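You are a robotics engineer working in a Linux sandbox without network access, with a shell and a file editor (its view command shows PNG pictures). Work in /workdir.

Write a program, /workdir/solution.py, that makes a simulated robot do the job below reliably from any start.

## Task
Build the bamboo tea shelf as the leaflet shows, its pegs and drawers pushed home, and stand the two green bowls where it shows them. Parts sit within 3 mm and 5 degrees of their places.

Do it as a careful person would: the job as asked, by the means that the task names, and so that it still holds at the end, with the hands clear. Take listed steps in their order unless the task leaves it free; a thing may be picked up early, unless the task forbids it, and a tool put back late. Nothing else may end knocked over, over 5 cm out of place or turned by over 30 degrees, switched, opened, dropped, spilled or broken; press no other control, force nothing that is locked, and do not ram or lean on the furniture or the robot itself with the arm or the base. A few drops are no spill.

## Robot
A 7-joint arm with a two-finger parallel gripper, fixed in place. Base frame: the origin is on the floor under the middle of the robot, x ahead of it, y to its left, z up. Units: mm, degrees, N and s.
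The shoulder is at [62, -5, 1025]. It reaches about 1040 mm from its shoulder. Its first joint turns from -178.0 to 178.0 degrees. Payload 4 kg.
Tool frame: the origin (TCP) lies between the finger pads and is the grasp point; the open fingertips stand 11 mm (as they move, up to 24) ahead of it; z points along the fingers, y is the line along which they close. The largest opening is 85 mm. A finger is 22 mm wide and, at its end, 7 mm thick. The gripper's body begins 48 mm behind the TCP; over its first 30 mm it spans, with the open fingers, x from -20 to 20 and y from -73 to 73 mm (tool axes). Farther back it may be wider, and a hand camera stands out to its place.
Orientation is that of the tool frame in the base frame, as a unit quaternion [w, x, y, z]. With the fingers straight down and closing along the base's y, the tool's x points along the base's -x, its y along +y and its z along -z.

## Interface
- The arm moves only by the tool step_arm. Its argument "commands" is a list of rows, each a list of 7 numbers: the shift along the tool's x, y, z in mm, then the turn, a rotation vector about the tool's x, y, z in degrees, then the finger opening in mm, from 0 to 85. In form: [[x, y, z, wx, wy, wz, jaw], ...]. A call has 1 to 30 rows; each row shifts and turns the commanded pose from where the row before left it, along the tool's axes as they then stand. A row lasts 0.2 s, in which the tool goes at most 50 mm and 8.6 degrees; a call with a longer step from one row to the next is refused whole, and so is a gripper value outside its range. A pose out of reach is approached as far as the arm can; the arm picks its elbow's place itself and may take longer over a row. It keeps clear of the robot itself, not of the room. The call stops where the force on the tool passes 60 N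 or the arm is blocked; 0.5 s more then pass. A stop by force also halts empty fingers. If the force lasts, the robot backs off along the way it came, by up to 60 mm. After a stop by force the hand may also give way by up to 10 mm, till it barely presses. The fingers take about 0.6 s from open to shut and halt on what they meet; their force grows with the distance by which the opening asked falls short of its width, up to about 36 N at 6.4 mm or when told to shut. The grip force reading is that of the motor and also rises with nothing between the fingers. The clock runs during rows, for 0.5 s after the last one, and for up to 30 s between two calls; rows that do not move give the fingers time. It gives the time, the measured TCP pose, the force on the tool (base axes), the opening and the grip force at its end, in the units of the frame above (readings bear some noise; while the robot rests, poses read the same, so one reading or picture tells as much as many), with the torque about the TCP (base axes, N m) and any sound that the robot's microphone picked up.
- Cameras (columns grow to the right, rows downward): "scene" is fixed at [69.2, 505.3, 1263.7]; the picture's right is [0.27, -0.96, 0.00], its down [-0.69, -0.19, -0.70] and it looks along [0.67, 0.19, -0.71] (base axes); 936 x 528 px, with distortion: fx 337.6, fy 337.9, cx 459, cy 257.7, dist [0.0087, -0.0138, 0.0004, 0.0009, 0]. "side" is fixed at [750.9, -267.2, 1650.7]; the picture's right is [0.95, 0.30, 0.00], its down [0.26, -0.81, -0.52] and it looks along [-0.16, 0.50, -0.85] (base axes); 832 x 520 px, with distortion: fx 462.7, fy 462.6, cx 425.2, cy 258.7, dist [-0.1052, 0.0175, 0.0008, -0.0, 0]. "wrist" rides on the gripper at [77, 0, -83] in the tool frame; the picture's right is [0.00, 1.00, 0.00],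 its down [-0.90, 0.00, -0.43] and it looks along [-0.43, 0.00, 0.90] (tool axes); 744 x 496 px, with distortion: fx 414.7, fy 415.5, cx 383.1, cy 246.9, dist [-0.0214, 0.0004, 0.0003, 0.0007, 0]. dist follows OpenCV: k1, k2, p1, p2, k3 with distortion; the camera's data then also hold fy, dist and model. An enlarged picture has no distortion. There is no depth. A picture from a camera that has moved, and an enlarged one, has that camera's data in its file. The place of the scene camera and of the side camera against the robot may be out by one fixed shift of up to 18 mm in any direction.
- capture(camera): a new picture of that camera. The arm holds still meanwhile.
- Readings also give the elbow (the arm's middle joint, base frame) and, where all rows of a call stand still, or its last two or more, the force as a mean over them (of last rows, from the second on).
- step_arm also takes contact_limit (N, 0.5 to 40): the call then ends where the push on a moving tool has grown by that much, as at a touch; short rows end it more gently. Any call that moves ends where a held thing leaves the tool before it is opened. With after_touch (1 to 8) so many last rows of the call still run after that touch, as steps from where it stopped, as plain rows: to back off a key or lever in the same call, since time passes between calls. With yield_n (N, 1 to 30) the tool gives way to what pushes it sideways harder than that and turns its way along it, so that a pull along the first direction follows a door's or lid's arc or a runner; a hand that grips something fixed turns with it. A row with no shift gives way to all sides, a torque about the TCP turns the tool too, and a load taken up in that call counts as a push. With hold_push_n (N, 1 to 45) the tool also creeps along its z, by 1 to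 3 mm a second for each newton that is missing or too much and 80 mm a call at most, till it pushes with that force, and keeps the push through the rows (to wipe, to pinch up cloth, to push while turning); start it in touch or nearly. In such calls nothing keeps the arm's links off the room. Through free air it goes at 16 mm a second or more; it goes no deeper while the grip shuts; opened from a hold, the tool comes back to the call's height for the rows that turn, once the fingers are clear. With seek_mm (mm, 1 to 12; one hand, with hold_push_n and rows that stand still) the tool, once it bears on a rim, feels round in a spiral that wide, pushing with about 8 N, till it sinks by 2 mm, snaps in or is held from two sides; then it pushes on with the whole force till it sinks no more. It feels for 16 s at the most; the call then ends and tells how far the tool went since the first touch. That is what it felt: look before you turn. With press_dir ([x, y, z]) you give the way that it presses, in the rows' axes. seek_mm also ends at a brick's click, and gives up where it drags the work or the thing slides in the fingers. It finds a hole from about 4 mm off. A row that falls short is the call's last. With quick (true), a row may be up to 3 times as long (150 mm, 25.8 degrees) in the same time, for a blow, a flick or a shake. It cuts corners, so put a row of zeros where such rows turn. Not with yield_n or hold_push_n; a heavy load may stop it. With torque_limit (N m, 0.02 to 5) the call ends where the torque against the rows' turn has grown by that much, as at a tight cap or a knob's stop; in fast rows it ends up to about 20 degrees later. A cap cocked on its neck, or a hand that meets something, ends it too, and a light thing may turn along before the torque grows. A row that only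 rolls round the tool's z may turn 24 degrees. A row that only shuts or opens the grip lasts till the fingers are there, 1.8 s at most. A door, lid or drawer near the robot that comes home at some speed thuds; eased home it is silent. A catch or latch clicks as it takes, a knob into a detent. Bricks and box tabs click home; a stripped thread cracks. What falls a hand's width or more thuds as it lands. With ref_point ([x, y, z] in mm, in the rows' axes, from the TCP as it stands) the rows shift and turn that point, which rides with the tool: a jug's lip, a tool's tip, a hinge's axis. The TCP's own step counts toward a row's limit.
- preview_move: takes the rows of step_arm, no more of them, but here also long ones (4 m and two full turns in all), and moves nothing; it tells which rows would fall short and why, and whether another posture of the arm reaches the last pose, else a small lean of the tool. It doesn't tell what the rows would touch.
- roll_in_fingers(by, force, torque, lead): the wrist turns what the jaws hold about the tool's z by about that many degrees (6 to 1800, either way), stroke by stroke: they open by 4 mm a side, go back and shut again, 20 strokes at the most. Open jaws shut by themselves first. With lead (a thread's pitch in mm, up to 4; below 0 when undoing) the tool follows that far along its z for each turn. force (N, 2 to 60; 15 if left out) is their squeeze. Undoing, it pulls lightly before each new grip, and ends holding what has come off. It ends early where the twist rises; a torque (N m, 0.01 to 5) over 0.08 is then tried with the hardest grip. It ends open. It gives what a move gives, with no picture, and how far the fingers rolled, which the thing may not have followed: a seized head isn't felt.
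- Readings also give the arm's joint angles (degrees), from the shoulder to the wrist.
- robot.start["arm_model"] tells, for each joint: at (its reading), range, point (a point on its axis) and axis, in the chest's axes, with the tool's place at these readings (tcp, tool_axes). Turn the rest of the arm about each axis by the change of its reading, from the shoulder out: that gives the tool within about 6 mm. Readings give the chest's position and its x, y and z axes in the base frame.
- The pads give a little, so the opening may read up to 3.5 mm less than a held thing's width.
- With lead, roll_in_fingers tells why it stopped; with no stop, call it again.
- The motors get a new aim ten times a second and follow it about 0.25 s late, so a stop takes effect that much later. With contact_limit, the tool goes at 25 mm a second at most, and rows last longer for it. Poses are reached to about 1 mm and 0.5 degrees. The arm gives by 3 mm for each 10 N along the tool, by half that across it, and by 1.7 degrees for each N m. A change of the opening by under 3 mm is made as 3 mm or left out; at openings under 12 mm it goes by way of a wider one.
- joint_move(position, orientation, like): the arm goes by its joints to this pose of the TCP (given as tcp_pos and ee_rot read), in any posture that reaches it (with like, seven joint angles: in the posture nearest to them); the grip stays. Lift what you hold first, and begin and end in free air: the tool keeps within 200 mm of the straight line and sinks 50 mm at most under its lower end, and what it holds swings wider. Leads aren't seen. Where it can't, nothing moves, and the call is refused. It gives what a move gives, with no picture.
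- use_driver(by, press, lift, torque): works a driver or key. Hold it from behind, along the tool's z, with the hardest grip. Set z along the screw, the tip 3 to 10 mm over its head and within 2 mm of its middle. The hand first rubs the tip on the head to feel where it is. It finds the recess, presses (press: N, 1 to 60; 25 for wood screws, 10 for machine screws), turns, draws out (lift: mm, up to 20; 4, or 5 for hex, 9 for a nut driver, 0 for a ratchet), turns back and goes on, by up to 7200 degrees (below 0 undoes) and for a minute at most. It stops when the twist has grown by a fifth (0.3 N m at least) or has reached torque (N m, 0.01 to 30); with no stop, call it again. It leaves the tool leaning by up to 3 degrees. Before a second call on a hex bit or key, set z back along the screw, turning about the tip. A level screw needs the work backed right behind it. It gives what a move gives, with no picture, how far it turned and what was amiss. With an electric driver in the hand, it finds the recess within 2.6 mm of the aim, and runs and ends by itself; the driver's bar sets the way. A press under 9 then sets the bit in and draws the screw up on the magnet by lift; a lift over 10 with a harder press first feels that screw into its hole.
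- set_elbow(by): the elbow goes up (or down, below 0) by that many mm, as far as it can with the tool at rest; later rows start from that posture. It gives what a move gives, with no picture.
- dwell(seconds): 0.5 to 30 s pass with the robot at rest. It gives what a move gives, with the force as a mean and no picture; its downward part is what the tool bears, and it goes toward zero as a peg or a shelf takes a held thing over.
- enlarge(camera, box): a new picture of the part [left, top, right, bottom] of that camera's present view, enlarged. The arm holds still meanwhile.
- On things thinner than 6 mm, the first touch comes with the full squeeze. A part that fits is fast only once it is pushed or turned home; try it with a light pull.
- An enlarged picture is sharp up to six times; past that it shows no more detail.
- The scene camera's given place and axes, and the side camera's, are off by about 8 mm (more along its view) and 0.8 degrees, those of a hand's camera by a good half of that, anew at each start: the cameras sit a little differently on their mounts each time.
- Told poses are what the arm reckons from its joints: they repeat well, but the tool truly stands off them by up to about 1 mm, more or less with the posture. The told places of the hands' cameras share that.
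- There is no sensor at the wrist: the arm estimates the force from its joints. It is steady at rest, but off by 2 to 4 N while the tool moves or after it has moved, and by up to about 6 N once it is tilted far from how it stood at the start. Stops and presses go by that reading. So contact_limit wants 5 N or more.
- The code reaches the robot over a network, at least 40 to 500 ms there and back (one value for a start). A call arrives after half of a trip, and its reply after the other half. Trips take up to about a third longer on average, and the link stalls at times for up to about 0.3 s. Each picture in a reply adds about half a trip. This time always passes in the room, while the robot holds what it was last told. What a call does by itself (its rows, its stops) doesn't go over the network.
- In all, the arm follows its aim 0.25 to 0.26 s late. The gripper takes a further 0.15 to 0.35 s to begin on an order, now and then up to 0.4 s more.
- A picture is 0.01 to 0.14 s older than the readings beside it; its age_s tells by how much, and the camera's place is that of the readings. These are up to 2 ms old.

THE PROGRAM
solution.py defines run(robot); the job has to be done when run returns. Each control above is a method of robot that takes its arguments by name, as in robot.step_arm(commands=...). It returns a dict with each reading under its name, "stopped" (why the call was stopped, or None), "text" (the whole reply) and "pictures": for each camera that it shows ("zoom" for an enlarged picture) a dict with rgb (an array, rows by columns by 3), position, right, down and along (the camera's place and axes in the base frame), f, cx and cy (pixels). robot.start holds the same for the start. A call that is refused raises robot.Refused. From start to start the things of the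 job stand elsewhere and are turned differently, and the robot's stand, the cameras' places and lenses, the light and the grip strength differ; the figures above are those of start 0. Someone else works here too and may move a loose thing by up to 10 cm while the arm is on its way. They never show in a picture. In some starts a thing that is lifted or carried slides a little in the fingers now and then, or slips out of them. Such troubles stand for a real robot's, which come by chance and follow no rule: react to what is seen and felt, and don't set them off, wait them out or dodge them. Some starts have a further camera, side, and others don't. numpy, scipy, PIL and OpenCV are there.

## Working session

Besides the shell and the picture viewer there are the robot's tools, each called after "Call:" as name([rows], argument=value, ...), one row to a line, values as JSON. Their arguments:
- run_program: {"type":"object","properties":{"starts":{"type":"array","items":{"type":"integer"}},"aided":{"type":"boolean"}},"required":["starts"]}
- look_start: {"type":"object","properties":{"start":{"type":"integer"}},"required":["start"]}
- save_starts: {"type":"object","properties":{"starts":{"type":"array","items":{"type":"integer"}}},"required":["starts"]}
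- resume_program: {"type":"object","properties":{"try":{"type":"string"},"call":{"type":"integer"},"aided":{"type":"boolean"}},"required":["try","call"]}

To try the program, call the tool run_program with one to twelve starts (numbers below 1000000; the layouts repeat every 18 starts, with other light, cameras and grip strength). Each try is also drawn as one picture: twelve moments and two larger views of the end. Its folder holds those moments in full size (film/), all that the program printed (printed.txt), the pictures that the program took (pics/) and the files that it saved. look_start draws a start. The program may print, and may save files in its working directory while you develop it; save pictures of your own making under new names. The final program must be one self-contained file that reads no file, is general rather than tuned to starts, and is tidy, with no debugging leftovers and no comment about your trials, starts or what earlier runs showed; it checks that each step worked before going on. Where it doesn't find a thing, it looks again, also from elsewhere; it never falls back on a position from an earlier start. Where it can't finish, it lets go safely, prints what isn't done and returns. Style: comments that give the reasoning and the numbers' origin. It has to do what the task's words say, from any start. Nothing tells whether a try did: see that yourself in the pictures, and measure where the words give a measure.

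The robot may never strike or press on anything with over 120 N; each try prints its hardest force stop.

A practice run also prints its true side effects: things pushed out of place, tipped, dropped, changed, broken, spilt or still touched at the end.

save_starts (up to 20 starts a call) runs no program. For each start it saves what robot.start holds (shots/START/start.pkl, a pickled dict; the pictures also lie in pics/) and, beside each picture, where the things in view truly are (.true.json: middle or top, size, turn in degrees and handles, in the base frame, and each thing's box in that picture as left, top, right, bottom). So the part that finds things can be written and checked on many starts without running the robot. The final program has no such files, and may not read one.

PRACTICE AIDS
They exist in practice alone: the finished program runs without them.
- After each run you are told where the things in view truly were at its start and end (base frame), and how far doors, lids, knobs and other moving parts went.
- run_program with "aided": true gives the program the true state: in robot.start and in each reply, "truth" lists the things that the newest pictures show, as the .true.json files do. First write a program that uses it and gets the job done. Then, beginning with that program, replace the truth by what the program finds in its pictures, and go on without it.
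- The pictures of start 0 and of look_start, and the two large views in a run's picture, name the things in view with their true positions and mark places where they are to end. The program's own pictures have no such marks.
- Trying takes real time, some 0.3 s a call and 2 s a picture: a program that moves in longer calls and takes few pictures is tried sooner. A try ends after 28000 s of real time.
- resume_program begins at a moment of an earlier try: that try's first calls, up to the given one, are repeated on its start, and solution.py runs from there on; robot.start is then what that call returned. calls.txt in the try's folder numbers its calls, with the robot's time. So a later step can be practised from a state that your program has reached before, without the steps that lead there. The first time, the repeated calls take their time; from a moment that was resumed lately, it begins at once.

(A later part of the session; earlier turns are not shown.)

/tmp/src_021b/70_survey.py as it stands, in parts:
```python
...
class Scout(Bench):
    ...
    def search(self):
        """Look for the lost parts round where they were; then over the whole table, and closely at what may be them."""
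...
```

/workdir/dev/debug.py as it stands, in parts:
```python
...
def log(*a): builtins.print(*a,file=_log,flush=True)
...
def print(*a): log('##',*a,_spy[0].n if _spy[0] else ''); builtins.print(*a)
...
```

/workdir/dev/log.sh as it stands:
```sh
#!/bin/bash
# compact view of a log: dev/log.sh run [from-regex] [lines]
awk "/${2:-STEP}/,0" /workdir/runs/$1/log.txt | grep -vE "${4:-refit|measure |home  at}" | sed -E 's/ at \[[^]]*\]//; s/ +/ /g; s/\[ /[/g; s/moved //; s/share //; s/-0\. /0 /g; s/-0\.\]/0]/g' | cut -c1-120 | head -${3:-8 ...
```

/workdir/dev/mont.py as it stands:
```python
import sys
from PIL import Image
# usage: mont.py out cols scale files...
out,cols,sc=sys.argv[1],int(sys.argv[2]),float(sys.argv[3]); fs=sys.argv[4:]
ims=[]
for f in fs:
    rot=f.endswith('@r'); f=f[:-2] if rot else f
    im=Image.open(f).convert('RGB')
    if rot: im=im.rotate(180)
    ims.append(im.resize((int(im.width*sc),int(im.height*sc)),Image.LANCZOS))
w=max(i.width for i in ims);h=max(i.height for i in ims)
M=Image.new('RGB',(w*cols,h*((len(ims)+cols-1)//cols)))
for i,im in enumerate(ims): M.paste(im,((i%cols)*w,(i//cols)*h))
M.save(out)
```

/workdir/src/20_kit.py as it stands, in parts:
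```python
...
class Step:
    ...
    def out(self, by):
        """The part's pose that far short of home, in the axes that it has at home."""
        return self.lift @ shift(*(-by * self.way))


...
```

Call:
run_program(starts=[5,9,10,11])

```text
start 5: the program ran to its end; ended at 1275 s after 685 calls; force stops 0; side effects: none; picture: runs/023_start5/film.png
truly, at the start (base frame, mm): shelf plinth middle [463.0, -236.0, 745.0], turned -88.0 degrees; short upright middle [438.0, 70.0, 770.0], turned -90.0 degrees; short upright middle [438.0, 24.0, 770.0], turned -90.0 degrees; short upright middle [438.0, -22.0, 770.0], turned -90.0 degrees; tall upright middle [438.0, 162.0, 793.0], turned -90.0 degrees; tall upright middle [438.0, 116.0, 793.0], turned -90.0 degrees; long shelf board middle [435.0, -454.0, 751.0], turned -2.0 degrees; short shelf board middle [387.0, -540.0, 751.0], turned -2.0 degrees; locking peg middle [315.0, 141.0, 746.0], turned 91.0 degrees; small tea drawer middle [393.0, -681.0, 759.0], turned 163.0 degrees; locking peg middle [292.0, 9.0, 746.0], turned 100.0 degrees; small tea drawer middle [714.0, -613.0, 751.0], turned 68.0 degrees; celadon tea bowl middle [516.0, 144.0, 754.0], turned 21.0 degrees; celadon tea bowl middle [565.0, -86.0, 746.0], turned -62.0 degrees; second shelf parts board middle [432.0, -546.0, 738.0], turned -92.0 degrees
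truly, at the end (base frame, mm): shelf plinth middle [463.0, -235.0, 745.0], turned -88.0 degrees; short upright middle [474.0, -235.0, 772.0], turned 92.0 degrees; short upright middle [479.0, -350.0, 772.0], turned 93.0 degrees; short upright middle [469.0, -120.0, 772.0], turned 92.0 degrees; tall upright middle [476.0, -264.0, 849.0], turned -88.0 degrees; tall upright middle [471.0, -145.0, 849.0], turned -88.0 degrees; long shelf board middle [474.0, -235.0, 799.0], turned -88.0 degrees; short shelf board middle [473.0, -204.0, 879.0], turned 92.0 degrees; locking peg middle [471.0, -147.0, 892.0], turned -88.0 degrees; small tea drawer middle [463.0, -177.0, 771.0], turned -88.0 degrees; locking peg middle [475.0, -261.0, 892.0], turned 92.0 degrees; small tea drawer middle [468.0, -293.0, 771.0], turned -88.0 degrees; celadon tea bowl middle [478.0, -322.0, 820.0], turned 156.0 degrees; celadon tea bowl middle [472.0, -205.0, 900.0], turned 128.0 degrees
Trouble: the peg does not go in.
The tea shelf is built and the bowls stand on it.

start 9: the program ran to its end; ended at 1149 s after 606 calls; force stops 0; side effects: none; picture: runs/023_start9/film.png
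truly, at the start (base frame, mm): shelf plinth middle [518.0, -85.0, 745.0], turned -90.0 degrees; short upright middle [481.0, 220.0, 770.0], turned -87.0 degrees; short upright middle [484.0, 174.0, 770.0], turned -87.0 degrees; short upright middle [487.0, 128.0, 770.0], turned -87.0 degrees; tall upright middle [476.0, 312.0, 793.0], turned -87.0 degrees; tall upright middle [479.0, 266.0, 793.0], turned -87.0 degrees; long shelf board middle [455.0, -318.0, 751.0], turned -9.0 degrees; short shelf board middle [396.0, -398.0, 751.0], turned -9.0 degrees; locking peg middle [422.0, 230.0, 746.0], turned 84.0 degrees; small tea drawer middle [353.0, -525.0, 759.0], turned 59.0 degrees; locking peg middle [316.0, 143.0, 739.0], turned -82.0 degrees; small tea drawer middle [688.0, -403.0, 751.0], turned -41.0 degrees; celadon tea bowl middle [691.0, 269.0, 746.0], turned -32.0 degrees; celadon tea bowl middle [592.0, 209.0, 754.0], turned 19.0 degrees; first shelf parts board middle [471.0, 220.0, 739.0], turned -87.0 degrees
truly, at the end (base frame, mm): shelf plinth middle [518.0, -85.0, 745.0], turned -90.0 degrees; short upright middle [528.0, 30.0, 772.0], turned 90.0 degrees; short upright middle [529.0, -85.0, 772.0], turned -90.0 degrees; short upright middle [529.0, -200.0, 772.0], turned -90.0 degrees; tall upright middle [529.0, -115.0, 849.0], turned -90.0 degrees; tall upright middle [529.0, 5.0, 849.0], turned 90.0 degrees; long shelf board middle [529.0, -85.0, 799.0], turned -90.0 degrees; short shelf board middle [529.0, -55.0, 879.0], turned -90.0 degrees; locking peg middle [529.0, 3.0, 892.0], turned -90.0 degrees; small tea drawer middle [520.0, -27.0, 771.0], turned -90.0 degrees; locking peg middle [530.0, -112.0, 892.0], turned 90.0 degrees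; small tea drawer middle [520.0, -142.0, 771.0], turned -90.0 degrees; celadon tea bowl middle [528.0, -54.0, 900.0], turned 16.0 degrees; celadon tea bowl middle [528.0, -171.0, 820.0], turned 39.0 degrees; shelf leaflet middle [775.0, -51.0, 863.0], turned -87.0 degrees
The tea shelf is built and the bowls stand on it.

start 10: the program ran to its end; ended at 1135 s after 672 calls; force stops 0; side effects: none; picture: runs/023_start10/film.png
truly, at the start (base frame, mm): shelf plinth middle [518.0, -192.0, 745.0], turned -81.0 degrees; short upright middle [488.0, 120.0, 770.0], turned -90.0 degrees; short upright middle [488.0, 74.0, 770.0], turned -90.0 degrees; short upright middle [488.0, 28.0, 770.0], turned -90.0 degrees; tall upright middle [488.0, 212.0, 793.0], turned -90.0 degrees; tall upright middle [488.0, 166.0, 793.0], turned -90.0 degrees; long shelf board middle [475.0, -412.0, 751.0], turned 4.0 degrees; short shelf board middle [436.0, -503.0, 751.0], turned 4.0 degrees; locking peg middle [344.0, 184.0, 746.0], turned 179.0 degrees; small tea drawer middle [351.0, -629.0, 759.0], turned -149.0 degrees; locking peg middle [351.0, -42.0, 738.0], turned 27.0 degrees; small tea drawer middle [627.0, -517.0, 760.0], turned -51.0 degrees; celadon tea bowl middle [674.0, 197.0, 746.0], turned -99.0 degrees; celadon tea bowl middle [604.0, 18.0, 754.0], turned 108.0 degrees; first shelf parts board middle [478.0, 120.0, 739.0], turned -90.0 degrees
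truly, at the end (base frame, mm): shelf plinth middle [518.0, -192.0, 745.0], turned -81.0 degrees; short upright middle [529.0, -190.0, 772.0], turned 99.0 degrees; short upright middle [511.0, -76.0, 772.0], turned -81.0 degrees; short upright middle [547.0, -304.0, 772.0], turned 100.0 degrees; tall upright middle [534.0, -219.0, 849.0], turned -81.0 degrees; tall upright middle [515.0, -101.0, 849.0], turned 99.0 degrees; long shelf board middle [529.0, -190.0, 799.0], turned -81.0 degrees; short shelf board middle [525.0, -160.0, 879.0], turned 99.0 degrees; locking peg middle [516.0, -104.0, 892.0], turned -82.0 degrees; small tea drawer middle [511.0, -134.0, 771.0], turned -81.0 degrees; locking peg middle [533.0, -216.0, 892.0], turned 99.0 degrees; small tea drawer middle [529.0, -248.0, 771.0], turned -81.0 degrees; celadon tea bowl middle [524.0, -161.0, 900.0], turned -40.0 degrees; celadon tea bowl middle [543.0, -276.0, 820.0], turned 40.0 degrees; shelf leaflet middle [765.0, -145.0, 863.0], turned -90.0 degrees
Trouble: the part left the fingers.
The peg has slipped out of the fingers.
The tea shelf is built and the bowls stand on it.

start 11: the program ran to its end; ended at 1186 s after 688 calls; force stops 0; side effects: none; picture: runs/023_start11/film.png
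truly, at the start (base frame, mm): shelf plinth middle [519.0, -74.0, 745.0], turned -87.0 degrees; short upright middle [488.0, 220.0, 770.0], turned -90.0 degrees; short upright middle [488.0, 174.0, 770.0], turned -90.0 degrees; short upright middle [488.0, 128.0, 770.0], turned -90.0 degrees; tall upright middle [488.0, 312.0, 793.0], turned -90.0 degrees; tall upright middle [488.0, 266.0, 793.0], turned -90.0 degrees; long shelf board middle [435.0, -304.0, 751.0], turned 7.0 degrees; short shelf board middle [401.0, -397.0, 751.0], turned 7.0 degrees; locking peg middle [333.0, 241.0, 746.0], turned 124.0 degrees; small tea drawer middle [441.0, -543.0, 758.0], turned -19.0 degrees; locking peg middle [380.0, 115.0, 746.0], turned 65.0 degrees; small tea drawer middle [678.0, -478.0, 751.0], turned 88.0 degrees; celadon tea bowl middle [705.0, 282.0, 746.0], turned 15.0 degrees; celadon tea bowl middle [568.0, 221.0, 754.0], turned -18.0 degrees; shelf leaflet middle [788.0, -15.0, 863.0], turned -82.0 degrees; second shelf parts board middle [446.0, -395.0, 738.0], turned -83.0 degrees
truly, at the end (base frame, mm): shelf plinth middle [519.0, -74.0, 745.0], turned -86.0 degrees; short upright middle [536.0, -188.0, 772.0], turned 94.0 degrees; short upright middle [529.0, -73.0, 772.0], turned -86.0 degrees; short upright middle [522.0, 41.0, 772.0], turned -87.0 degrees; tall upright middle [531.0, -103.0, 849.0], turned -86.0 degrees; tall upright middle [524.0, 16.0, 849.0], turned -86.0 degrees; long shelf board middle [529.0, -74.0, 799.0], turned -86.0 degrees; short shelf board middle [528.0, -44.0, 879.0], turned 94.0 degrees; locking peg middle [524.0, 13.0, 892.0], turned -87.0 degrees; small tea drawer middle [517.0, -16.0, 771.0], turned -86.0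 degrees; locking peg middle [531.0, -100.0, 892.0], turned 94.0 degrees; small tea drawer middle [524.0, -131.0, 771.0], turned -86.0 degrees; celadon tea bowl middle [527.0, -45.0, 900.0], turned -115.0 degrees; celadon tea bowl middle [534.0, -160.0, 820.0], turned -6.0 degrees; shelf leaflet middle [788.0, -15.0, 863.0], turned -82.0 degrees
Trouble: the bowl is not at its place.
The tea shelf is built and the bowls stand on it.
```

```bash
cd /workdir; ls runs/023_start5 | tr '\n' ' '; echo; cat runs/023_start5/printed.txt | head; dev/log.sh 023_start5 'STEP 7' 50 'STOP touch|fit[0-9]+ '
```

```text
calls.txt film film.png fits log.txt moves.txt pics printed.txt solution.py state0.pkl state1.pkl state10.pkl state11.pkl state12.pkl state2.pkl state3.pkl state4.pkl state5.pkl state6.pkl state7.pkl state8.pkl state9.pkl state_i674.pkl truths.pkl 
Trouble: the peg does not go in.
The tea shelf is built and the bowls stand on it.
STEP 7 peg 271 t 245
 PICK peg [313. 141. 746.] cost 0.6 grip [-12. 0. 28.] 16 [1. 0 0.] lean 1 0 271
 ENTERED 2.3 nominal [8.1 1. 1.3 0. -0.1 0 ] F [0.5 0.7 -1. ] 303
 ENTERED 6.8 nominal [7.9 0.9 -0.9 0. -0.1 0. ] F [0.5 0.1 -3.8] 313
 ENTERED 9.8 nominal [17.5 0.4 0 0. -0.1 -0.1] F [1.3 1.4 -1.5] 316
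 ENTERED -0.3 nominal [7.2 0.2 3.1 0. -0.1 0.1] F [0. 0.2 -1.7] 326
## Trouble: the peg does not go in. 329
STEP 7 peg 332 t 319
 ENTERED 7.4 nominal [8.2 1. 1.4 -0.2 -0.1 -0.2] F [-0.2 0.4 -1.4] 347
 ENTERED 11.3 nominal [18.5 0.6 1.3 -0.2 0. -0.1] F [-0.1 0. -1.9] 350
 MEASURE peg [-19. 0.7 -0.1 0.4 -0.9 -0.5]
 MEASURE peg [0.2 0.4 -0.1 0.3 0.2 -0.5]
STEP 8 peg 382 t 371
 PICK peg [291. 7. 745.] cost 1.9 grip [-20. 0. 29.] 16 [0.9 0 0.3] lean 19 20 382
 SWAY 2 401
 ENTERED 7.7 nominal [6.6 -0.2 1.3 -0.1 0. 0. ] F [2.3 0.9 -1.7] 412
 ENTERED 17.6 nominal [16.8 -0.1 1.3 -0.1 0. 0. ] F [1.7 -1.6 0.7] 415
 SWAY 0 426
 MEASURE peg [-13.7 -0.2 -0.1 -0.2 0.4 0.1]
 MEASURE peg [0.2 0.2 -0.2 0.1 0.5 0.1]
STEP 9 drawer 447 t 441
 PICK drawer [393. -680. 756.] cost 6.8 grip [33. -26. 47.] 5 [-0.9 0. 0.3] lean 18 20 447
 PICK drawer [345. 137. 758.] cost 5.3 grip [0. -42. 38.] 14 [0. -1. 0.] lean 3 0 467
 way_left [-0.7 -49.3 -0.2 0.1 -0.3 -0.8] F [0.3 -3.1 -1.4]
 way_left [-0.5 -40.1 0. -0.6 -0.1 -1. ] F [-0.4 -3. -2.3]
 MEASURE drawer [-0.4 -40.5 -2.4 0 0.1 0.3]
 MEASURE drawer [-0.6 -0.4 0.8 -0.5 -0.3 -0.1]
STEP 10 drawer 517 t 534
 PICK drawer [714. -612. 752.] cost 4.8 grip [50. 3. 49.] 3.5 [0. -0.8 0.6] lean 41 40 517
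 PICK drawer [345. 136. 758.] cost 0.4 grip [50. -9. 48.] 3.5 [0. 1. 0] lean 3 0 538
 way_left [-0.5 -48.2 1.2 0.9 -0.3 0.2] F [1.4 0.2 -2.2]
 way_left [-0.7 -38.7 0.9 1.4 0.3 -0.1] F [-1.2 0.7 -0.1]
 MEASURE drawer [1. -39.4 -0.3 0.1 -1.1 0.4]
 MEASURE drawer [-0.5 -0.4 0.8 -0.8 0.3 0. ]
STEP 11 bowl 588 t 598
 PICK bowl [515. 145. 756.] cost -0.3 grip [0 0. 39.] 49.5 [-1. 0. 0] lean 0 0 588
 way_left [-0.8 1.1 0.8 0 0.3 0. ] F [-0.5 1.7 3.5]
 MEASURE bowl [-0.9 0.3 0.2 0.2 0.2 -0.4]
STEP 12 bowl 630 t 634
 PICK bowl [564. -85. 748.] cost -0.3 grip [0 0. 39.] 49.5 [-1. 0. 0] lean 3 0 630
 way_left [-0.8 -0.6 1. 0.1 0.1 0.2] F [-1.9 2. 3.8]
 MEASURE bowl [0.3 -0.8 0.6 0.3 0. -0.4]
INSPECT 674
 MEASURE peg [-0.6 0.6 -0.3 0.5 -1.1 -0.6]
 MEASURE peg [0.1 -0.2 -0.8 -0.7 -1.4 0.7]
 MEASURE drawer [-1. -0.1 -0.5 -0.5 -0.8 0.7]
 MEASURE drawer [-0.8 0 0.3 -0.8 0.8 0.4]
 MEASURE bowl [-0.7 0.4 0.3 0.1 -0.3 -0.1]
 MEASURE bowl [0.3 -0.9 0.9 0.2 0.4 0.1]
 after inspect: done [0, 1, 2, 3, 4, 5, 6, 7, 8, 9, 10, 11, 12] lost []
```

```bash
cd /workdir && dev/log.sh 023_start10 'STEP 7' 32 'STOP touch|fit[0-9]+ '; echo -----; dev/log.sh 023_start11 'STEP 11' 50 'STOP touch|frame  at|home  at'
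```

```text
STEP 7 peg 278 t 246
 PICK peg [343. 184. 746.] cost -0.2 grip [-12. 0. 28.] 16 [1. 0 0.] lean 1 0 278
 [296] STOP stopped in row 13: the held thing left the tool; the commanded pose is now the measured one
## Trouble: the part left the fingers. 296
## The peg has slipped out of the fingers. 297
INSPECT 297
 MEASURE short board [0. 0.3 -0.5 0.4 -0.2 0. ]
 SEARCH 319 [('peg', (array([356., 142., 746.]), 1))]
 after inspect: done [0, 1, 2, 3, 4, 5, 6] lost []
STEP 7 peg 319 t 275
 PICK peg [356. 142. 746.] cost 1.1 grip [-20. 0. 29.] 16 [0.9 0 0.3] lean 20 20 319
 ENTERED 4.8 nominal [7.6 0.3 1.1 0.3 0.1 0 ] F [1.1 -2.1 1.1] 350
 ENTERED 8.7 nominal [8.8 0.2 0 0.1 0. 0.2] F [1.8 -0.3 0.7] 360
 ENTERED 18.6 nominal [18.6 -0.2 0.3 0.2 0.1 0.2] F [1.9 0.2 -1. ] 363
 MEASURE peg [-12.7 0.1 -0.1 0.1 -0.8 0. ]
 MEASURE peg [0.2 0.1 -0.2 0 0.3 -0.2]
STEP 8 peg 394 t 347
 PICK peg [351. -42. 738.] cost 0.5 grip [-9. 0. 28.] 16 [1. 0. -0.2] lean 10 10 394
 ENTERED 7.5 nominal [7.7 0.1 0.8 0. 0.2 0.4] F [2.4 0.4 0.1] 424
 ENTERED 17.7 nominal [18.3 -0.2 0.5 0. 0.2 0.4] F [3. -1.3 1. ] 427
 MEASURE peg [-13.9 0.1 -0.4 -0.4 0.1 0.9]
 MEASURE peg [0.2 0 -0.3 -0.4 0.8 -0.3]
STEP 9 drawer 459 t 406
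 PICK drawer [351. -630. 757.] cost 1.9 grip [0. -48. 40.] 14 [0 0.9 0.3] lean 20 20 459
 way_left [-0.8 -49.2 1.4 -0.4 0.5 0. ] F [0.5 -1.2 0.3]
 way_left [-0.8 -40.2 1.2 -1. 0.3 0. ] F [2.2 -1.6 0.7]
 MEASURE drawer [0. -39.5 -2.6 0.3 -0.1 -0.1]
 MEASURE drawer [0.9 0.5 0.7 0.3 -1.4 -0.6]
STEP 10 drawer 509 t 462
 PICK drawer [627. -517. 760.] cost 1.5 grip [-33. -26. 47.] 5 [0.9 0 0.3] lean 17 20 509
 PICK drawer [393. 185. 757.] cost 0.4 grip [50. -9. 48.] 3.5 [0. 1. 0] lean 3 0 529
 way_left [0.3 -49.4 0.7 0.5 -0.3 0.3] F [1.2 0.1 0.4]
-----
STEP 11 bowl 540 t 540
 PICK bowl [568. 222. 755.] cost -0.3 grip [0 0. 39.] 49.5 [-1. 0. 0] lean 1 0 540
 fit304 fitted bowl [-0.8 -0.1 0.2 -1. 0.6 0.8] 0.94 n 237 pic 544
 fit305 fitted bowl [0. 0. 0.4 0. 0 0.3] 0.96 n 247 pic 549
 fit306 fit_held [0.7 0.1 0.1 -1. 0.2 -0.1] 1.00 n 112 pic 554
 fit307 fit_held [0 0 0.2 0.2 0.7 -0.6] 0.84 n 110 pic 560
 fit308 fit_held [-0.7 0 1. 0. -0.5 -0.5] 0.88 n 107 pic 560
 fit309 fit_held [-0.7 0 1. 0. -0.4 -0.6] 0.88 n 107 pic 560
 fit311 fit_held [0 0.1 0. -0.3 -0.1 0.2] 0.88 n 109 pic 564
 fit312 fit_held [0. 0 0. 0. 0. 0] 0.91 n 109 pic 568
 fit315 fit_held [0. 0. 0. 0.1 0.1 -0.3] 0.92 n 112 pic 572
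 way_left [-0.3 -0.4 1.3 0.2 -0.2 0.3] F [-0.8 0.5 2. ]
 fit320 way_left bowl [-1.9 -0.9 0.3 0.1 0.4 0. ] 0.90 n 180 pic 582
 MEASURE bowl [-1.9 -0.9 0.3 0.1 0.4 0. ]
STEP 12 bowl 582 t 571
 PICK bowl [706. 284. 745.] cost -0.2 grip [-2. 0. 39.] 49.5 [-1. 0. -0.2] lean 11 10 582
 fit321 fitted bowl [1.7 -1.9 2.2 -1.5 -1.8 2. ] 0.93 n 250 pic 585
 fit322 fitted bowl [-0.4 0 0.7 -0.2 0.1 0.2] 0.96 n 284 pic 590
 fit323 fit_held [0.7 0. 0.1 0.3 0.2 0.2] 0.93 n 127 pic 595
 fit324 fit_held [0 -0.1 0.3 0.3 0.6 0 ] 0.89 n 122 pic 602
 fit326 fit_held [0 0 0. 0.1 0. -0.2] 0.86 n 120 pic 606
 fit327 fit_held [0 0 0. -0.1 0 -0.1] 0.89 n 124 pic 610
 fit330 fit_held [0 0. 0. 0. -0.1 -0.5] 0.92 n 124 pic 614
 way_left [-0.7 0 1.7 0.1 -0.1 0.5] F [-0.1 0.7 1.3]
 fit335 way_left bowl [-2.4 -2.6 0.3 0.3 -0.1 -0.3] 0.97 n 237 pic 624
 MEASURE bowl None
## Trouble: the bowl is not at its place. 624
INSPECT 625
 fit339 way_left peg [1.7 0.4 -1.7 1.8 -0.8 -1.4] 0.72 n 271 pic 635
 fit340 way_left peg [-3. -0.4 1.6 0.8 1. -0.6] 0.80 n 235 pic 635
 fit341 way_left peg [-0.4 -0.1 -0.3 0. -1.2 -0.5] 0.93 n 242 pic 635
 fit342 way_left peg [4.5 0. -0.4 0.4 -2.8 -0.8] 0.90 n 284 pic 635
 fit343 way_left peg [2.4 0.6 -0.5 1.5 0. -1.4] 0.43 n 259 pic 635
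 fit344 way_left peg [-1.3 0.3 -1.3 0.8 0. -1.9] 0.38 n 301 pic 635
 fit345 way_left peg [-2.2 -0.8 0.2 0.4 -0.6 0.4] 0.25 n 349 pic 635
 fit346 way_left peg [1.6 -1.4 -0.6 0.6 -2.4 0. ] 0.18 n 303 pic 635
 MEASURE peg [-0.4 -0.1 -0.3 0. -1.2 -0.5]
 fit347 way_left peg [0.4 0.4 1.4 -0.3 -1.9 -0.1] 0.56 n 398 pic 635
 fit348 way_left peg [-1.2 0.4 0.7 -1. 1.7 -0.3] 0.48 n 334 pic 635
 fit349 way_left peg [-0.4 -0.3 -0.7 -1.2 -0.6 0.4] 0.88 n 340 pic 635
 fit350 way_left peg [3.5 -0.8 -2.1 -1.9 0.4 0.5] 0.77 n 332 pic 635
 fit351 way_left peg [2.4 0. 0.8 -1.8 -0.2 0.2] 0.39 n 428 pic 635
 fit352 way_left peg [0.5 0.1 0.4 -0.2 -0.5 0.3] 0.35 n 440 pic 635
 fit353 way_left peg [0.3 1.4 -2. 0.3 -0.6 0.2] 0.35 n 433 pic 635
 fit354 way_left peg [1.6 1.1 -0.6 -0.8 -0.3 0.9] 0.34 n 442 pic 635
 MEASURE peg [-0.4 -0.3 -0.7 -1.2 -0.6 0.4]
 fit355 way_left drawer [0.4 0.2 0.5 -0.3 0 -0.1] 0.86 n 226 pic 635
 fit356 way_left drawer [-0.9 0.7 -0.6 -1.5 3.2 0.2] 0.38 n 309 pic 635
 fit357 way_left drawer [1.5 1.9 -1. -0.1 0.4 -0.3] 0.37 n 398 pic 635
 fit358 way_left drawer [-0.6 0.5 0 -0.6 0.2 1.9] 0.12 n 452 pic 635
```

```bash
cd /workdir && awk '$1>=604 && $1<=620' runs/023_start11/moves.txt | grep -v '^ ' | cut -c1-175; dev/log.sh 023_start11 'STEP 12' 300 'xxx' | sed -n '6,16p'; for r in runs/02[13]_start*; do awk '/^STEP/{k=$2} /way_left \[/{if(k>=11) print FILENAME, k, $0} /MEASURE bowl/{if(k>=11&&!i) print "      ",$0} /INSPECT/{i=1} /^STEP/{i=0}' $r/log.txt | cut -c6-110; done; python3 dev/mont.py /tmp/m.png 2 1 $(ls runs/023_start11/fits/{323,330,335}.jpg) runs/023_start11/fits/322.jpg
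```

```text
604 step_arm rows=3 {} t=1052.6 p=[528.1, -44.7, 964.8] q=[-0.039, 0.878, -0.468, -0.086] F=[0.5, 0.2, -0.4] M=[-0.15, 0.04, -0.18] gap=49.5 gf=42.4 j=[-7.3, 31.3, 5.1, 80.3, 
605 capture rows=0 {} t=None p=None q=None F=None M=None gap=None gf=None j=None 
606 enlarge rows=0 {} t=None p=None q=None F=None M=None gap=None gf=None j=None 
607 step_arm rows=7 {'contact_limit': 7} t=1055.2 p=[528.3, -43.8, 935.4] q=[-0.039, 0.876, -0.472, -0.087] F=[0.8, 1.7, 0.5] M=[-0.24, 0.11, -0.22] gap=49.5 gf=43.3 j=[-7.2, 
608 step_arm rows=1 {} t=1056.1 p=[528.4, -43.8, 935.7] q=[-0.039, 0.876, -0.472, -0.087] F=[0.7, 1.7, 0.5] M=[-0.23, 0.11, -0.22] gap=49.5 gf=42.9 j=[-7.2, 33.0, 5.1, 83.2, -
609 capture rows=0 {} t=None p=None q=None F=None M=None gap=None gf=None j=None 
610 enlarge rows=0 {} t=None p=None q=None F=None M=None gap=None gf=None j=None 
611 step_arm rows=3 {} t=1058.2 p=[527.6, -43.8, 926.3] q=[-0.039, 0.876, -0.472, -0.087] F=[0.3, 0.8, 0.7] M=[-0.01, -0.06, -0.13] gap=49.5 gf=42.8 j=[-7.3, 33.5, 5.0, 84.1, 
612 step_arm rows=4 {'contact_limit': 6} t=1060.0 p=[527.7, -43.9, 924.1] q=[-0.038, 0.877, -0.472, -0.084] F=[-0.1, 0.7, 1.3] M=[-0.05, -0.16, -0.28] gap=49.5 gf=42.4 j=[-8.2
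613 capture rows=0 {} t=None p=None q=None F=None M=None gap=None gf=None j=None 
614 enlarge rows=0 {} t=None p=None q=None F=None M=None gap=None gf=None j=None 
615 step_arm rows=1 {} t=1062.0 p=[526.5, -43.8, 924.3] q=[-0.038, 0.877, -0.472, -0.084] F=[0.3, 0.7, 0.5] M=[0.04, -0.05, -0.2] gap=66.7 gf=0.1 j=[-8.1, 33.3, 3.4, 84.8, -9.
616 step_arm rows=4 {} t=1063.5 p=[530.0, -47.9, 948.5] q=[-0.039, 0.877, -0.472, -0.084] F=[0.7, 0.1, -1.4] M=[0.13, 0.13, -0.25] gap=66.7 gf=0.0 j=[-8.4, 32.3, 3.7, 81.7, -9
617 step_arm rows=3 {} t=1064.8 p=[535.9, -56.4, 1003.3] q=[-0.039, 0.877, -0.472, -0.083] F=[3.6, 0.5, -0.1] M=[-0.01, 0.63, -0.17] gap=66.7 gf=0.0 j=[-9.0, 30.7, 4.2, 73.8, 
618 preview_move rows=1 {} t=None p=None q=None F=None M=None gap=None gf=None j=None 
619 step_arm rows=5 {} t=1066.7 p=[469.6, -91.3, 1030.0] q=[-0.002, 0.729, -0.685, 0.001] F=[2.2, 0.3, 0.6] M=[0.07, 0.16, -0.21] gap=84.8 gf=0.1 j=[-3.4, 16.1, 12.6, 90.8, -3
620 capture rows=0 {} t=None p=None q=None F=None M=None gap=None gf=None j=None 
 fit324 fit_held [0 -0.1 0.3 0.3 0.6 0 ] 0.89 n 122 pic 602
 fit325 frame [0.5 -0.1 0.4 -0.1 0. 0. ] 0.93 n 249 pic 601
 fit326 fit_held [0 0 0. 0.1 0. -0.2] 0.86 n 120 pic 606
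 fit327 fit_held [0 0 0. -0.1 0 -0.1] 0.89 n 124 pic 610
 fit328 frame [0 -0.4 0.2 -0.2 0 0.1] 0.92 n 562 pic 609
 fit329 home [-0.4 -0.3 0. 0. 0. 0. ] 0.94 n 151 pic 609
 [612] STOP touch
 fit330 fit_held [0 0. 0. 0. -0.1 -0.5] 0.92 n 124 pic 614
 fit331 frame [-0.1 0.5 0.1 -0.2 0 0. ] 0.89 n 401 pic 613
 fit332 home [-0.2 -0.4 0 0. 0. 0 ] 0.89 n 84 pic 613
 way_left [-0.7 0 1.7 0.1 -0.1 0.5] F [-0.1 0.7 1.3]
021_start1/log.txt 11    way_left [-0.4 -0.4  1.3  0.1 -0.  -0.9] F [ 0.2 -0.5 -0.1]
     MEASURE bowl [-1.3 -1.2  0.2  0.1  0.1 -0.2]
021_start1/log.txt 12    way_left [-0.7 -1.1  0.9 -0.2  0.5  0.1] F [ 0.5 -1.5  0.5]
     MEASURE bowl [-0.5 -0.2  0.5  0.4  0.2  0.1]
021_start3/log.txt 11    way_left [-0.4 -0.6  1.1 -0.   0.2 -0.4] F [-0.7 -0.2  2.8]
     MEASURE bowl [-1.1 -1.1  0.2  0.1  0.2  0.1]
021_start3/log.txt 12    way_left [-0.5 -0.2  0.6 -0.1  0.2 -0.1] F [-3.   0.8  4.7]
     MEASURE bowl [-0.1 -0.6  0.6  0.2  0.   0.2]
023_start10/log.txt 11    way_left [-0.2  0.6  0.7 -0.1 -0.2  0.2] F [0.9 1.4 2.9]
     MEASURE bowl [-0.6 -0.2  0.3  0.2  0.2 -0.6]
023_start10/log.txt 12    way_left [ 0.1 -0.2  1.3  0.1  0.2 -0. ] F [ 0.5 -0.9  6.5]
     MEASURE bowl [ 0.9 -0.2  0.4  0.3 -0.   0. ]
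023_start11/log.txt 11    way_left [-0.3 -0.4  1.3  0.2 -0.2  0.3] F [-0.8  0.5  2. ]
     MEASURE bowl [-1.9 -0.9  0.3  0.1  0.4  0. ]
023_start11/log.txt 12    way_left [-0.7 -0.   1.7  0.1 -0.1  0.5] F [-0.1  0.7  1.3]
     MEASURE bowl None
023_start11/log.txt 12    way_left [ 0.5 -1.   1.6 -0.1 -0.1  0.5] F [-0.6 -1.9  1.5]
     MEASURE bowl [ 1.4 -1.   0.4  0.5  0.  -0.4]
023_start5/log.txt 11    way_left [-0.8  1.1  0.8 -0.   0.3  0. ] F [-0.5  1.7  3.5]
     MEASURE bowl [-0.9  0.3  0.2  0.2  0.2 -0.4]
023_start5/log.txt 12    way_left [-0.8 -0.6  1.   0.1  0.1  0.2] F [-1.9  2.   3.8]
     MEASURE bowl [ 0.3 -0.8  0.6  0.3  0.  -0.4]
023_start9/log.txt 11    way_left [-0.7 -0.4  1.2  0.2 -0.1 -0.1] F [-0.9  5.2  1.4]
     MEASURE bowl [-1.9 -0.9  0.2  0.1  0.3 -0.1]
023_start9/log.txt 12    way_left [-0.7  0.   0.7 -0.2  0.  -0.4] F [0.7 2.4 1.1]
     MEASURE bowl [-0.7 -0.8  0.5  0.3  0.1  0.1]
```

View /tmp/m.png

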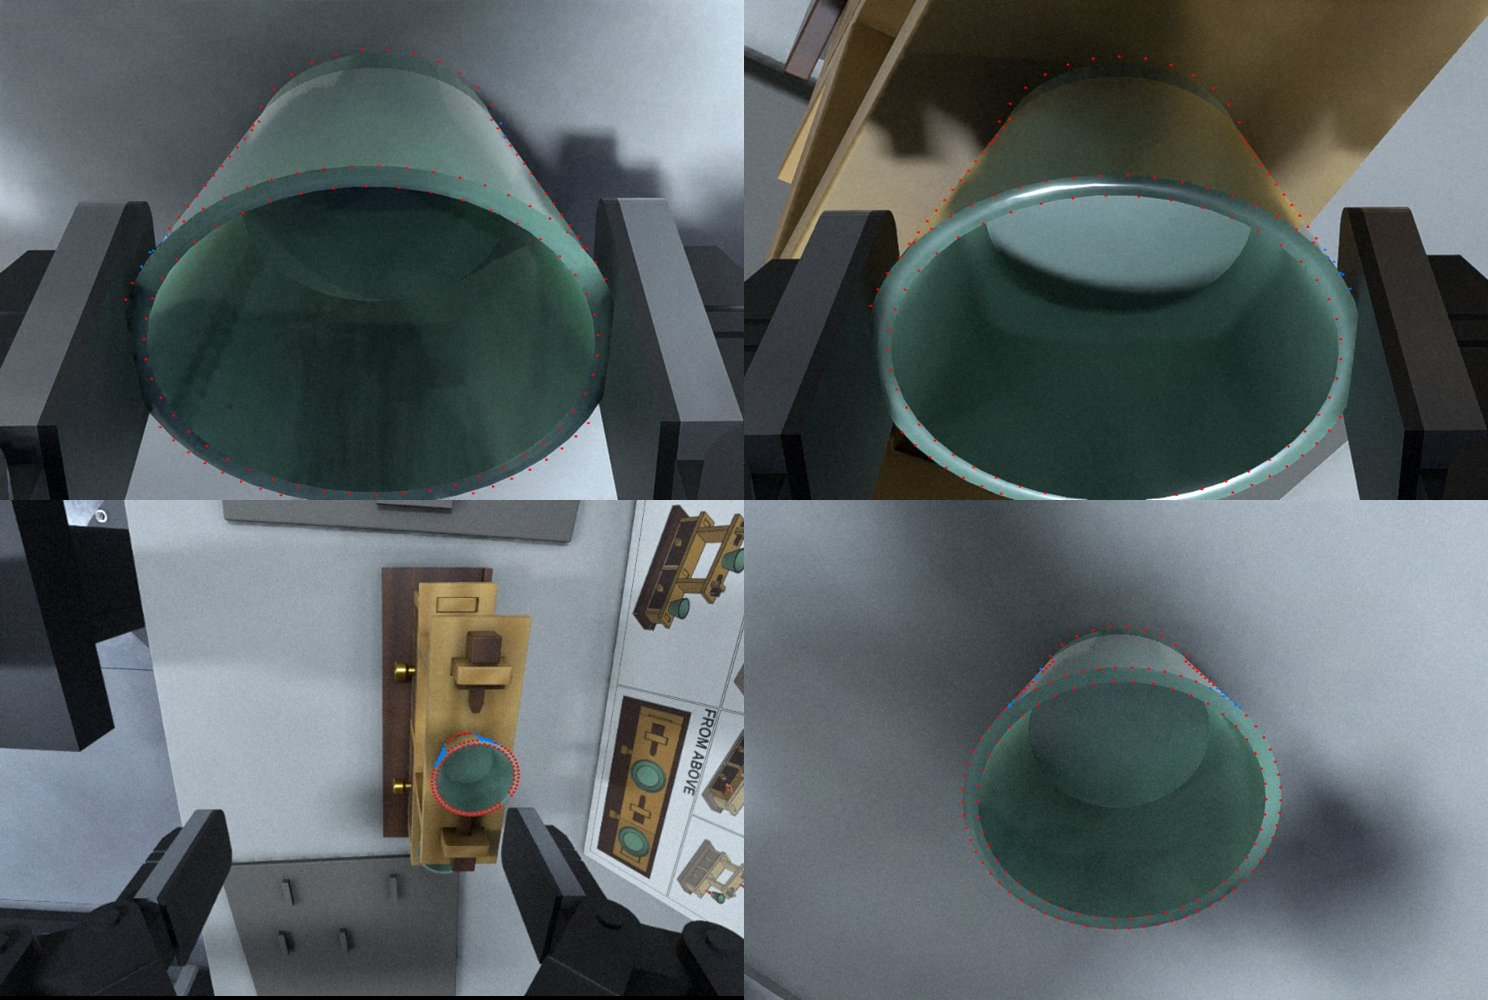

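```bash
cd /workdir && dev/log.sh 023_start5 'STEP 7' 42 'STOP touch|way_left peg'; echo ------; dev/log.sh 023_start10 'after inspect' 24 'STOP touch|way_left peg'; for r in 023_start9 023_start11; do echo $r; dev/log.sh $r 'STEP 7' 400 'STOP touch|way_left peg|frame|home|MEASURE|SWAY' | awk '/STEP 9/{exit} {print}' | grep -E "ENTERED|fit_held|PICK" | cut -c1-85; done
```

```text
STEP 7 peg 271 t 245
 PICK peg [313. 141. 746.] cost 0.6 grip [-12. 0. 28.] 16 [1. 0 0.] lean 1 0 271
 fit140 fitted peg [0.4 -0.4 0.9 0.3 -0.5 0.2] 0.94 n 360 pic 275
 fit141 fitted peg [-3.9 0.8 -3.8 -2.6 2.5 2.5] 0.92 n 255 pic 275
 fit142 fitted peg [-0.6 -0.4 0. 1.2 -0.1 -0.3] 0.93 n 378 pic 280
 fit143 fit_held [-0.7 -0.1 0 -0.2 0 0.1] 0.94 n 100 pic 285
 fit144 fit_held [0. -0.2 -0.3 0.1 -2.7 0. ] 0.99 n 89 pic 292
 fit145 frame [0.3 0.6 0.8 -0.1 0 0.2] 0.81 n 256 pic 291
 fit146 fit_held [0. 0. 0. 0. -0.1 0 ] 1.00 n 89 pic 296
 fit147 fit_held [0. 0.1 0. 0 -0.1 -0.1] 1.00 n 89 pic 299
 fit148 frame [-0.2 0.3 0.5 -0.1 0 -0.1] 0.85 n 362 pic 298
 fit149 home [-0.2 0.1 0.3 0 0. -0.1] 0.94 n 286 pic 298
 ENTERED 2.3 nominal [8.1 1. 1.3 0. -0.1 0 ] F [0.5 0.7 -1. ] 303
 fit150 fit_held [0. 0. 0.1 0 -0.2 -0.2] 1.00 n 89 pic 309
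 fit151 frame [0.1 -0.1 0.3 0. 0 0 ] 0.97 n 107 pic 308
 fit152 home [0. 0 0.3 0. 0 0 ] 0.97 n 107 pic 308
 ENTERED 6.8 nominal [7.9 0.9 -0.9 0. -0.1 0. ] F [0.5 0.1 -3.8] 313
 ENTERED 9.8 nominal [17.5 0.4 0 0. -0.1 -0.1] F [1.3 1.4 -1.5] 316
 fit153 fit_held [0. 0. 0.1 0. -0.2 -0.2] 1.00 n 89 pic 322
 fit154 frame [0.3 -0.1 0.5 0. 0. -0.1] 0.98 n 105 pic 321
 fit155 home [0. -0.1 0.5 0. 0 0 ] 0.98 n 104 pic 321
 ENTERED -0.3 nominal [7.2 0.2 3.1 0. -0.1 0.1] F [0. 0.2 -1.7] 326
## Trouble: the peg does not go in. 329
 fit156 fit_held [1. 0.1 -0.4 -0.1 8. -0.1] 0.91 n 127 pic 332
 fit157 fit_held [0.7 0.1 -0.5 0. 15.7 -0.2] 0.91 n 109 pic 332
 fit158 fit_held [1. 0.1 -0.4 -0.1 -6.9 -0.1] 0.91 n 132 pic 332
 fit159 fit_held [2.5 0.1 -3.1 0.1 21.2 -0.2] 0.81 n 126 pic 332
 fit160 fit_held [-2.7 0.1 4.1 0 -16.4 -0.1] 0.72 n 113 pic 332
 fit161 fit_held [9.7 0.1 -14.2 0.1 11.7 -0.1] 0.86 n 109 pic 332
 fit162 fit_held [6.5 0.4 -8.1 0.3 4.5 0. ] 0.46 n 112 pic 332
 fit163 fit_held [9. 0 -13.8 0 22.9 -0.2] 0.79 n 121 pic 332
 fit164 fit_held [12.3 0 -13.4 -0.1 6.6 -0.6] 0.50 n 132 pic 332
 fit165 fit_held [10.1 0.4 -15.9 0.9 36.5 -0.2] 0.81 n 119 pic 332
 fit166 fit_held [19.1 0.3 -28.2 0.5 -7.3 0.1] 0.65 n 165 pic 332
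 fit167 fit_held [9.3 -0.2 -11.2 0.3 40.2 -0.2] 0.59 n 127 pic 332
 fit168 fit_held [11.5 1. -18. -0.6 -10.4 0.2] 0.50 n 175 pic 332
STEP 7 peg 332 t 319
 fit169 fit_held [0. 0. -1.5 0 -4.6 0 ] 0.96 n 122 pic 336
 fit170 frame [0.4 -0.4 0.3 -0.1 0. 0.2] 0.88 n 295 pic 335
 fit171 fit_held [0 0. -0.1 -0.2 -0.3 0 ] 0.95 n 122 pic 340
 fit172 fit_held [0. 0. 0.3 -0.1 -3.8 -0.1] 0.98 n 118 pic 343
 fit173 frame [0.2 0.3 0. -0.1 0. 0 ] 0.89 n 413 pic 342
------
 after inspect: done [0, 1, 2, 3, 4, 5, 6] lost []
STEP 7 peg 319 t 275
 PICK peg [356. 142. 746.] cost 1.1 grip [-20. 0. 29.] 16 [0.9 0 0.3] lean 20 20 319
 fit144 fitted peg [-0.6 0.7 0.5 2.1 0.8 -0.2] 0.95 n 275 pic 322
 fit145 fitted peg [0.1 -0.5 0.4 0.1 -0.7 -0.1] 1.00 n 280 pic 327
 fit146 fit_held [-0.4 0 0 -0.4 0.1 0.2] 0.99 n 115 pic 332
 fit147 fit_held [0.1 0 1.9 -0.3 -0.2 0.1] 0.96 n 125 pic 339
 fit148 frame [0.2 0.2 0.6 -0.1 -0.1 -0.1] 0.92 n 276 pic 338
 fit149 fit_held [0. 0. 0. -0.3 0. -0.1] 0.96 n 113 pic 343
 fit150 fit_held [0. 0 0 -0.3 0.1 -0.1] 0.97 n 112 pic 346
 fit151 frame [0.1 -0.1 0.5 -0.2 -0.1 0. ] 0.91 n 436 pic 345
 fit152 home [-0.3 0.7 0.1 0 -0.1 0. ] 0.93 n 249 pic 345
 ENTERED 4.8 nominal [7.6 0.3 1.1 0.3 0.1 0 ] F [1.1 -2.1 1.1] 350
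 fit153 fit_held [0. 0 0 -0.2 0. 0 ] 0.99 n 112 pic 356
 fit154 frame [-0.1 0.2 0 0 -0.1 0.3] 0.88 n 155 pic 355
 fit155 home [-0.3 0.3 0.3 0 0 0.2] 0.96 n 110 pic 355
 ENTERED 8.7 nominal [8.8 0.2 0 0.1 0. 0.2] F [1.8 -0.3 0.7] 360
 ENTERED 18.6 nominal [18.6 -0.2 0.3 0.2 0.1 0.2] F [1.9 0.2 -1. ] 363
 fit156 frame [-0.1 -0.1 -0.2 -0.1 0 0.1] 0.87 n 419 pic 369
 fit157 frame [-0.1 -0.5 -0.1 -0.1 0 0 ] 0.92 n 745 pic 373
 MEASURE peg [-12.7 0.1 -0.1 0.1 -0.8 0. ]
 fit166 frame [1.1 0.1 0.2 -0.1 0. 0. ] 0.87 n 400 pic 390
 fit167 frame [0.5 -0.5 0.7 -0.1 0. -0.1] 0.90 n 750 pic 394
 MEASURE peg [0.2 0.1 -0.2 0 0.3 -0.2]
023_start9
 PICK peg [421. 230. 745.] cost -0.1 grip [-12. 0. 28.] 16 [1. 0 0.] lean 1 0 264
 fit145 fit_held [0.5 0.2 0. -0.1 0 -0.5] 0.94 n 113 pic 277
 fit146 fit_held [0. 0. -1. 0 -2.2 -0.1] 0.98 n 121 pic 283
 fit148 fit_held [0. 0.1 -0.9 0 -2.2 -0.2] 0.99 n 121 pic 287
 fit149 fit_held [0. 0.1 -0.9 0. -2.2 -0.2] 0.98 n 121 pic 290
 ENTERED 6.8 nominal [7.5 0.5 1. -0.1 0 0. ] F [2. 2.3 -2.2] 294
 ENTERED 16.1 nominal [17.1 0.5 1. -0.1 0 0. ] F [1.7 4.6 -0.4] 297
 PICK peg [311. 141. 735.] cost 2.1 grip [-8. 0. 37.] 16 [1. 0 0.] lean 1 0 328
 fit174 fit_held [1. 0.4 0. -0.2 0 -0.2] 0.92 n 113 pic 341
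 fit175 fit_held [0. 0. -1.1 -0.1 0.1 0. ] 0.99 n 101 pic 347
 fit177 fit_held [0. 0. -1. -0.1 0.1 0. ] 1.00 n 102 pic 351
 fit178 fit_held [0. 0 -0.9 -0.1 0.6 0.1] 1.00 n 102 pic 354
 ENTERED 6.8 nominal [7.1 0.4 0.2 -0.1 -0.1 0.2] F [0.4 0.9 1.4] 358
 ENTERED 16.2 nominal [16.8 0.3 0.3 -0.2 -0.1 0.2] F [1.6 3. 0.4] 361
023_start11
 PICK peg [333. 242. 746.] cost -0.1 grip [-12. 0. 28.] 16 [1. 0 0.] lean 0 0 267
 fit142 fit_held [0.1 0 0. -0.2 0 0.1] 0.93 n 115 pic 281
 fit143 fit_held [0. -0.2 0 -0.2 -2.2 0.1] 0.99 n 116 pic 288
 fit145 fit_held [0. 0 -0.2 -0.2 -0.5 0 ] 0.98 n 116 pic 292
 fit146 fit_held [0. 0 -0.2 -0.2 -0.1 0 ] 0.97 n 116 pic 295
 ENTERED 5.1 nominal [7.2 -0.5 1. -0.1 -0.1 0.2] F [-1.5 1.6 -1.9] 299
 ENTERED 11.7 nominal [17.4 -0.5 1. -0.1 -0.1 0.2] F [0.1 0.5 -0.5] 302
 PICK peg [380. 114. 746.] cost 0.0 grip [-12. 0. 28.] 16 [1. 0 0.] lean 2 0 334
 fit171 fit_held [0.2 0.1 0 -0.1 0. 0. ] 0.99 n 111 pic 347
 fit172 fit_held [0. -0.2 -0.1 -0.1 1.4 0.3] 0.91 n 115 pic 353
 fit174 fit_held [0. -0.3 -0.1 -0.1 1.3 0.3] 0.94 n 115 pic 357
 fit175 fit_held [0. -0.2 -0.2 -0.2 1.1 0.2] 0.95 n 115 pic 360
 ENTERED 7.8 nominal [7.8 -0.3 0.6 -0.1 0 -0.1] F [0.9 -1.3 -0.3] 364
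 ENTERED 17.0 nominal [17.1 0.1 0.5 -0.1 0 -0.1] F [-0.3 0.2 0.2] 367
```

```bash
cd /workdir && cat > /tmp/slips.py <<'E'
import glob,re,numpy as np,sys
for f in sorted(glob.glob('/workdir/runs/0[12][0-9]_start*/log.txt')):
    if f.split('/')[3]<'019': continue
    kind=None;out=[];skip=False;n=0
    for l in open(f):
        if 'PICK' in l: kind=l.split('PICK ')[1].split(' [')[0]; first=True; skip=False; n+=1
        if 'Trouble' in l:
            skip=True
            if 'left the' in l or 'pads' in l or 'show in' in l: out.append('TROUBLE '+kind+' '+l[11:40].strip())
        m=re.search(r'fit_held.*moved \[(.*)\] share (\S+) n \d+ pic (\d+)',l)
        if m and not skip:
            d=np.array(m[1].split(),float)
            if first: first=False; continue
            if (abs(d[2])>1.5 or abs(d[4])>3 or abs(d[0])>1.5) and float(m[2])>0.75: out.append(f'{kind} x{d[0]} z{d[2]} t{d[4]} s{m[2]} @{m[3]}')
    print(f.split('/')[3],n,'; '.join(out))
E
python3 /tmp/slips.py | cut -c1-600
```

```text
019_start13 19 TROUBLE short board the part left the fingers. 3; peg x0.0 z3.2 t-1.8 s1.00 @418; peg x-0.1 z-3.1 t3.3 s0.77 @422; peg x0.0 z-1.7 t0.5 s0.98 @475; TROUBLE bowl the bowl does not show in th; TROUBLE bowl the bowl does not show in th; bowl x2.9 z-5.2 t0.1 s0.86 @751
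019_start2 15 drawer x-0.0 z0.5 t-3.2 s0.83 @416; TROUBLE bowl the bowl does not show in th; TROUBLE bowl the bowl does not show in th
019_start8 0 
020_start16 14 peg x-0.0 z-1.7 t1.5 s0.96 @287; peg x0.0 z0.5 t-3.8 s0.98 @294; peg x-2.0 z1.6 t0.4 s0.95 @352; drawer x0.5 z-2.0 t0.6 s0.79 @441; drawer x0.5 z-1.9 t0.7 s0.79 @441; drawer x0.6 z-1.7 t0.9 s0.80 @449; drawer x1.2 z-2.0 t0.0 s0.80 @451; drawer x1.2 z-1.9 t-0.0 s0.81 @451; drawer x-0.1 z-0.7 t7.3 s0.76 @501
020_start4 17 drawer x-0.9 z2.9 t0.6 s0.84 @487; drawer x-2.4 z2.2 t0.4 s0.81 @563; drawer x-2.4 z2.3 t0.5 s0.82 @563; drawer x-3.1 z3.1 t0.5 s0.88 @565; drawer x-2.9 z2.8 t2.4 s0.86 @565
020_start7 5 
020_start8 21 peg x-0.1 z-1.9 t0.5 s1.00 @494; peg x1.6 z2.5 t-3.7 s0.99 @635; peg x1.1 z-3.2 t-3.2 s0.82 @674; peg x1.2 z-3.6 t-4.4 s0.82 @674; drawer x-0.4 z2.3 t2.0 s0.90 @787; drawer x-1.1 z3.2 t0.5 s0.84 @806; drawer x-1.0 z2.9 t0.5 s0.83 @806; drawer x-0.4 z1.9 t0.8 s0.79 @809; drawer x-0.4 z2.0 t0.8 s0.79 @809; drawer x-3.5 z3.0 t1.7 s0.77 @814; drawer x-3.6 z3.3 t-2.6 s0.85 @816
021_start1 13 peg x-0.6 z2.4 t3.9 s0.76 @303; peg x-1.6 z-7.2 t-26.8 s0.80 @303; drawer x1.2 z-2.0 t-1.5 s0.85 @423
021_start3 20 drawer x1.0 z-1.9 t0.6 s0.88 @633
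021_start7 10 peg x0.0 z-1.0 t-3.1 s0.96 @399
021_start8 11 peg x1.1 z-4.2 t-9.3 s0.78 @301
022_start7 2 
023_start10 15 TROUBLE peg the part left the fingers. 2; peg x0.1 z1.9 t-0.2 s0.96 @339; peg x0.0 z1.8 t-1.6 s0.91 @413; drawer x0.9 z-1.7 t0.2 s0.82 @544; drawer x0.8 z-1.6 t0.2 s0.84 @544
023_start11 16 drawer x1.3 z-3.5 t-0.3 s0.86 @446; drawer x-1.7 z1.3 t4.1 s0.76 @487
023_start5 15 drawer x1.3 z-1.5 t-3.1 s0.77 @491; drawer x1.3 z-1.5 t-3.1 s0.76 @491; drawer x1.2 z-1.9 t0.8 s0.88 @554; drawer x1.2 z-1.8 t0.8 s0.87 @554; bowl x0.5 z-1.6 t-1.3 s0.76 @651; bowl x1.7 z-3.5 t-1.0 s0.77 @651; bowl x1.6 z-3.6 t-1.7 s0.82 @655
023_start9 14 drawer x0.9 z-1.9 t-0.7 s0.78 @411; drawer x0.8 z-1.6 t0.3 s0.77 @413; drawer x-0.0 z-2.0 t-2.8 s0.84 @482; drawer x0.0 z-0.4 t8.0 s0.76 @487
```

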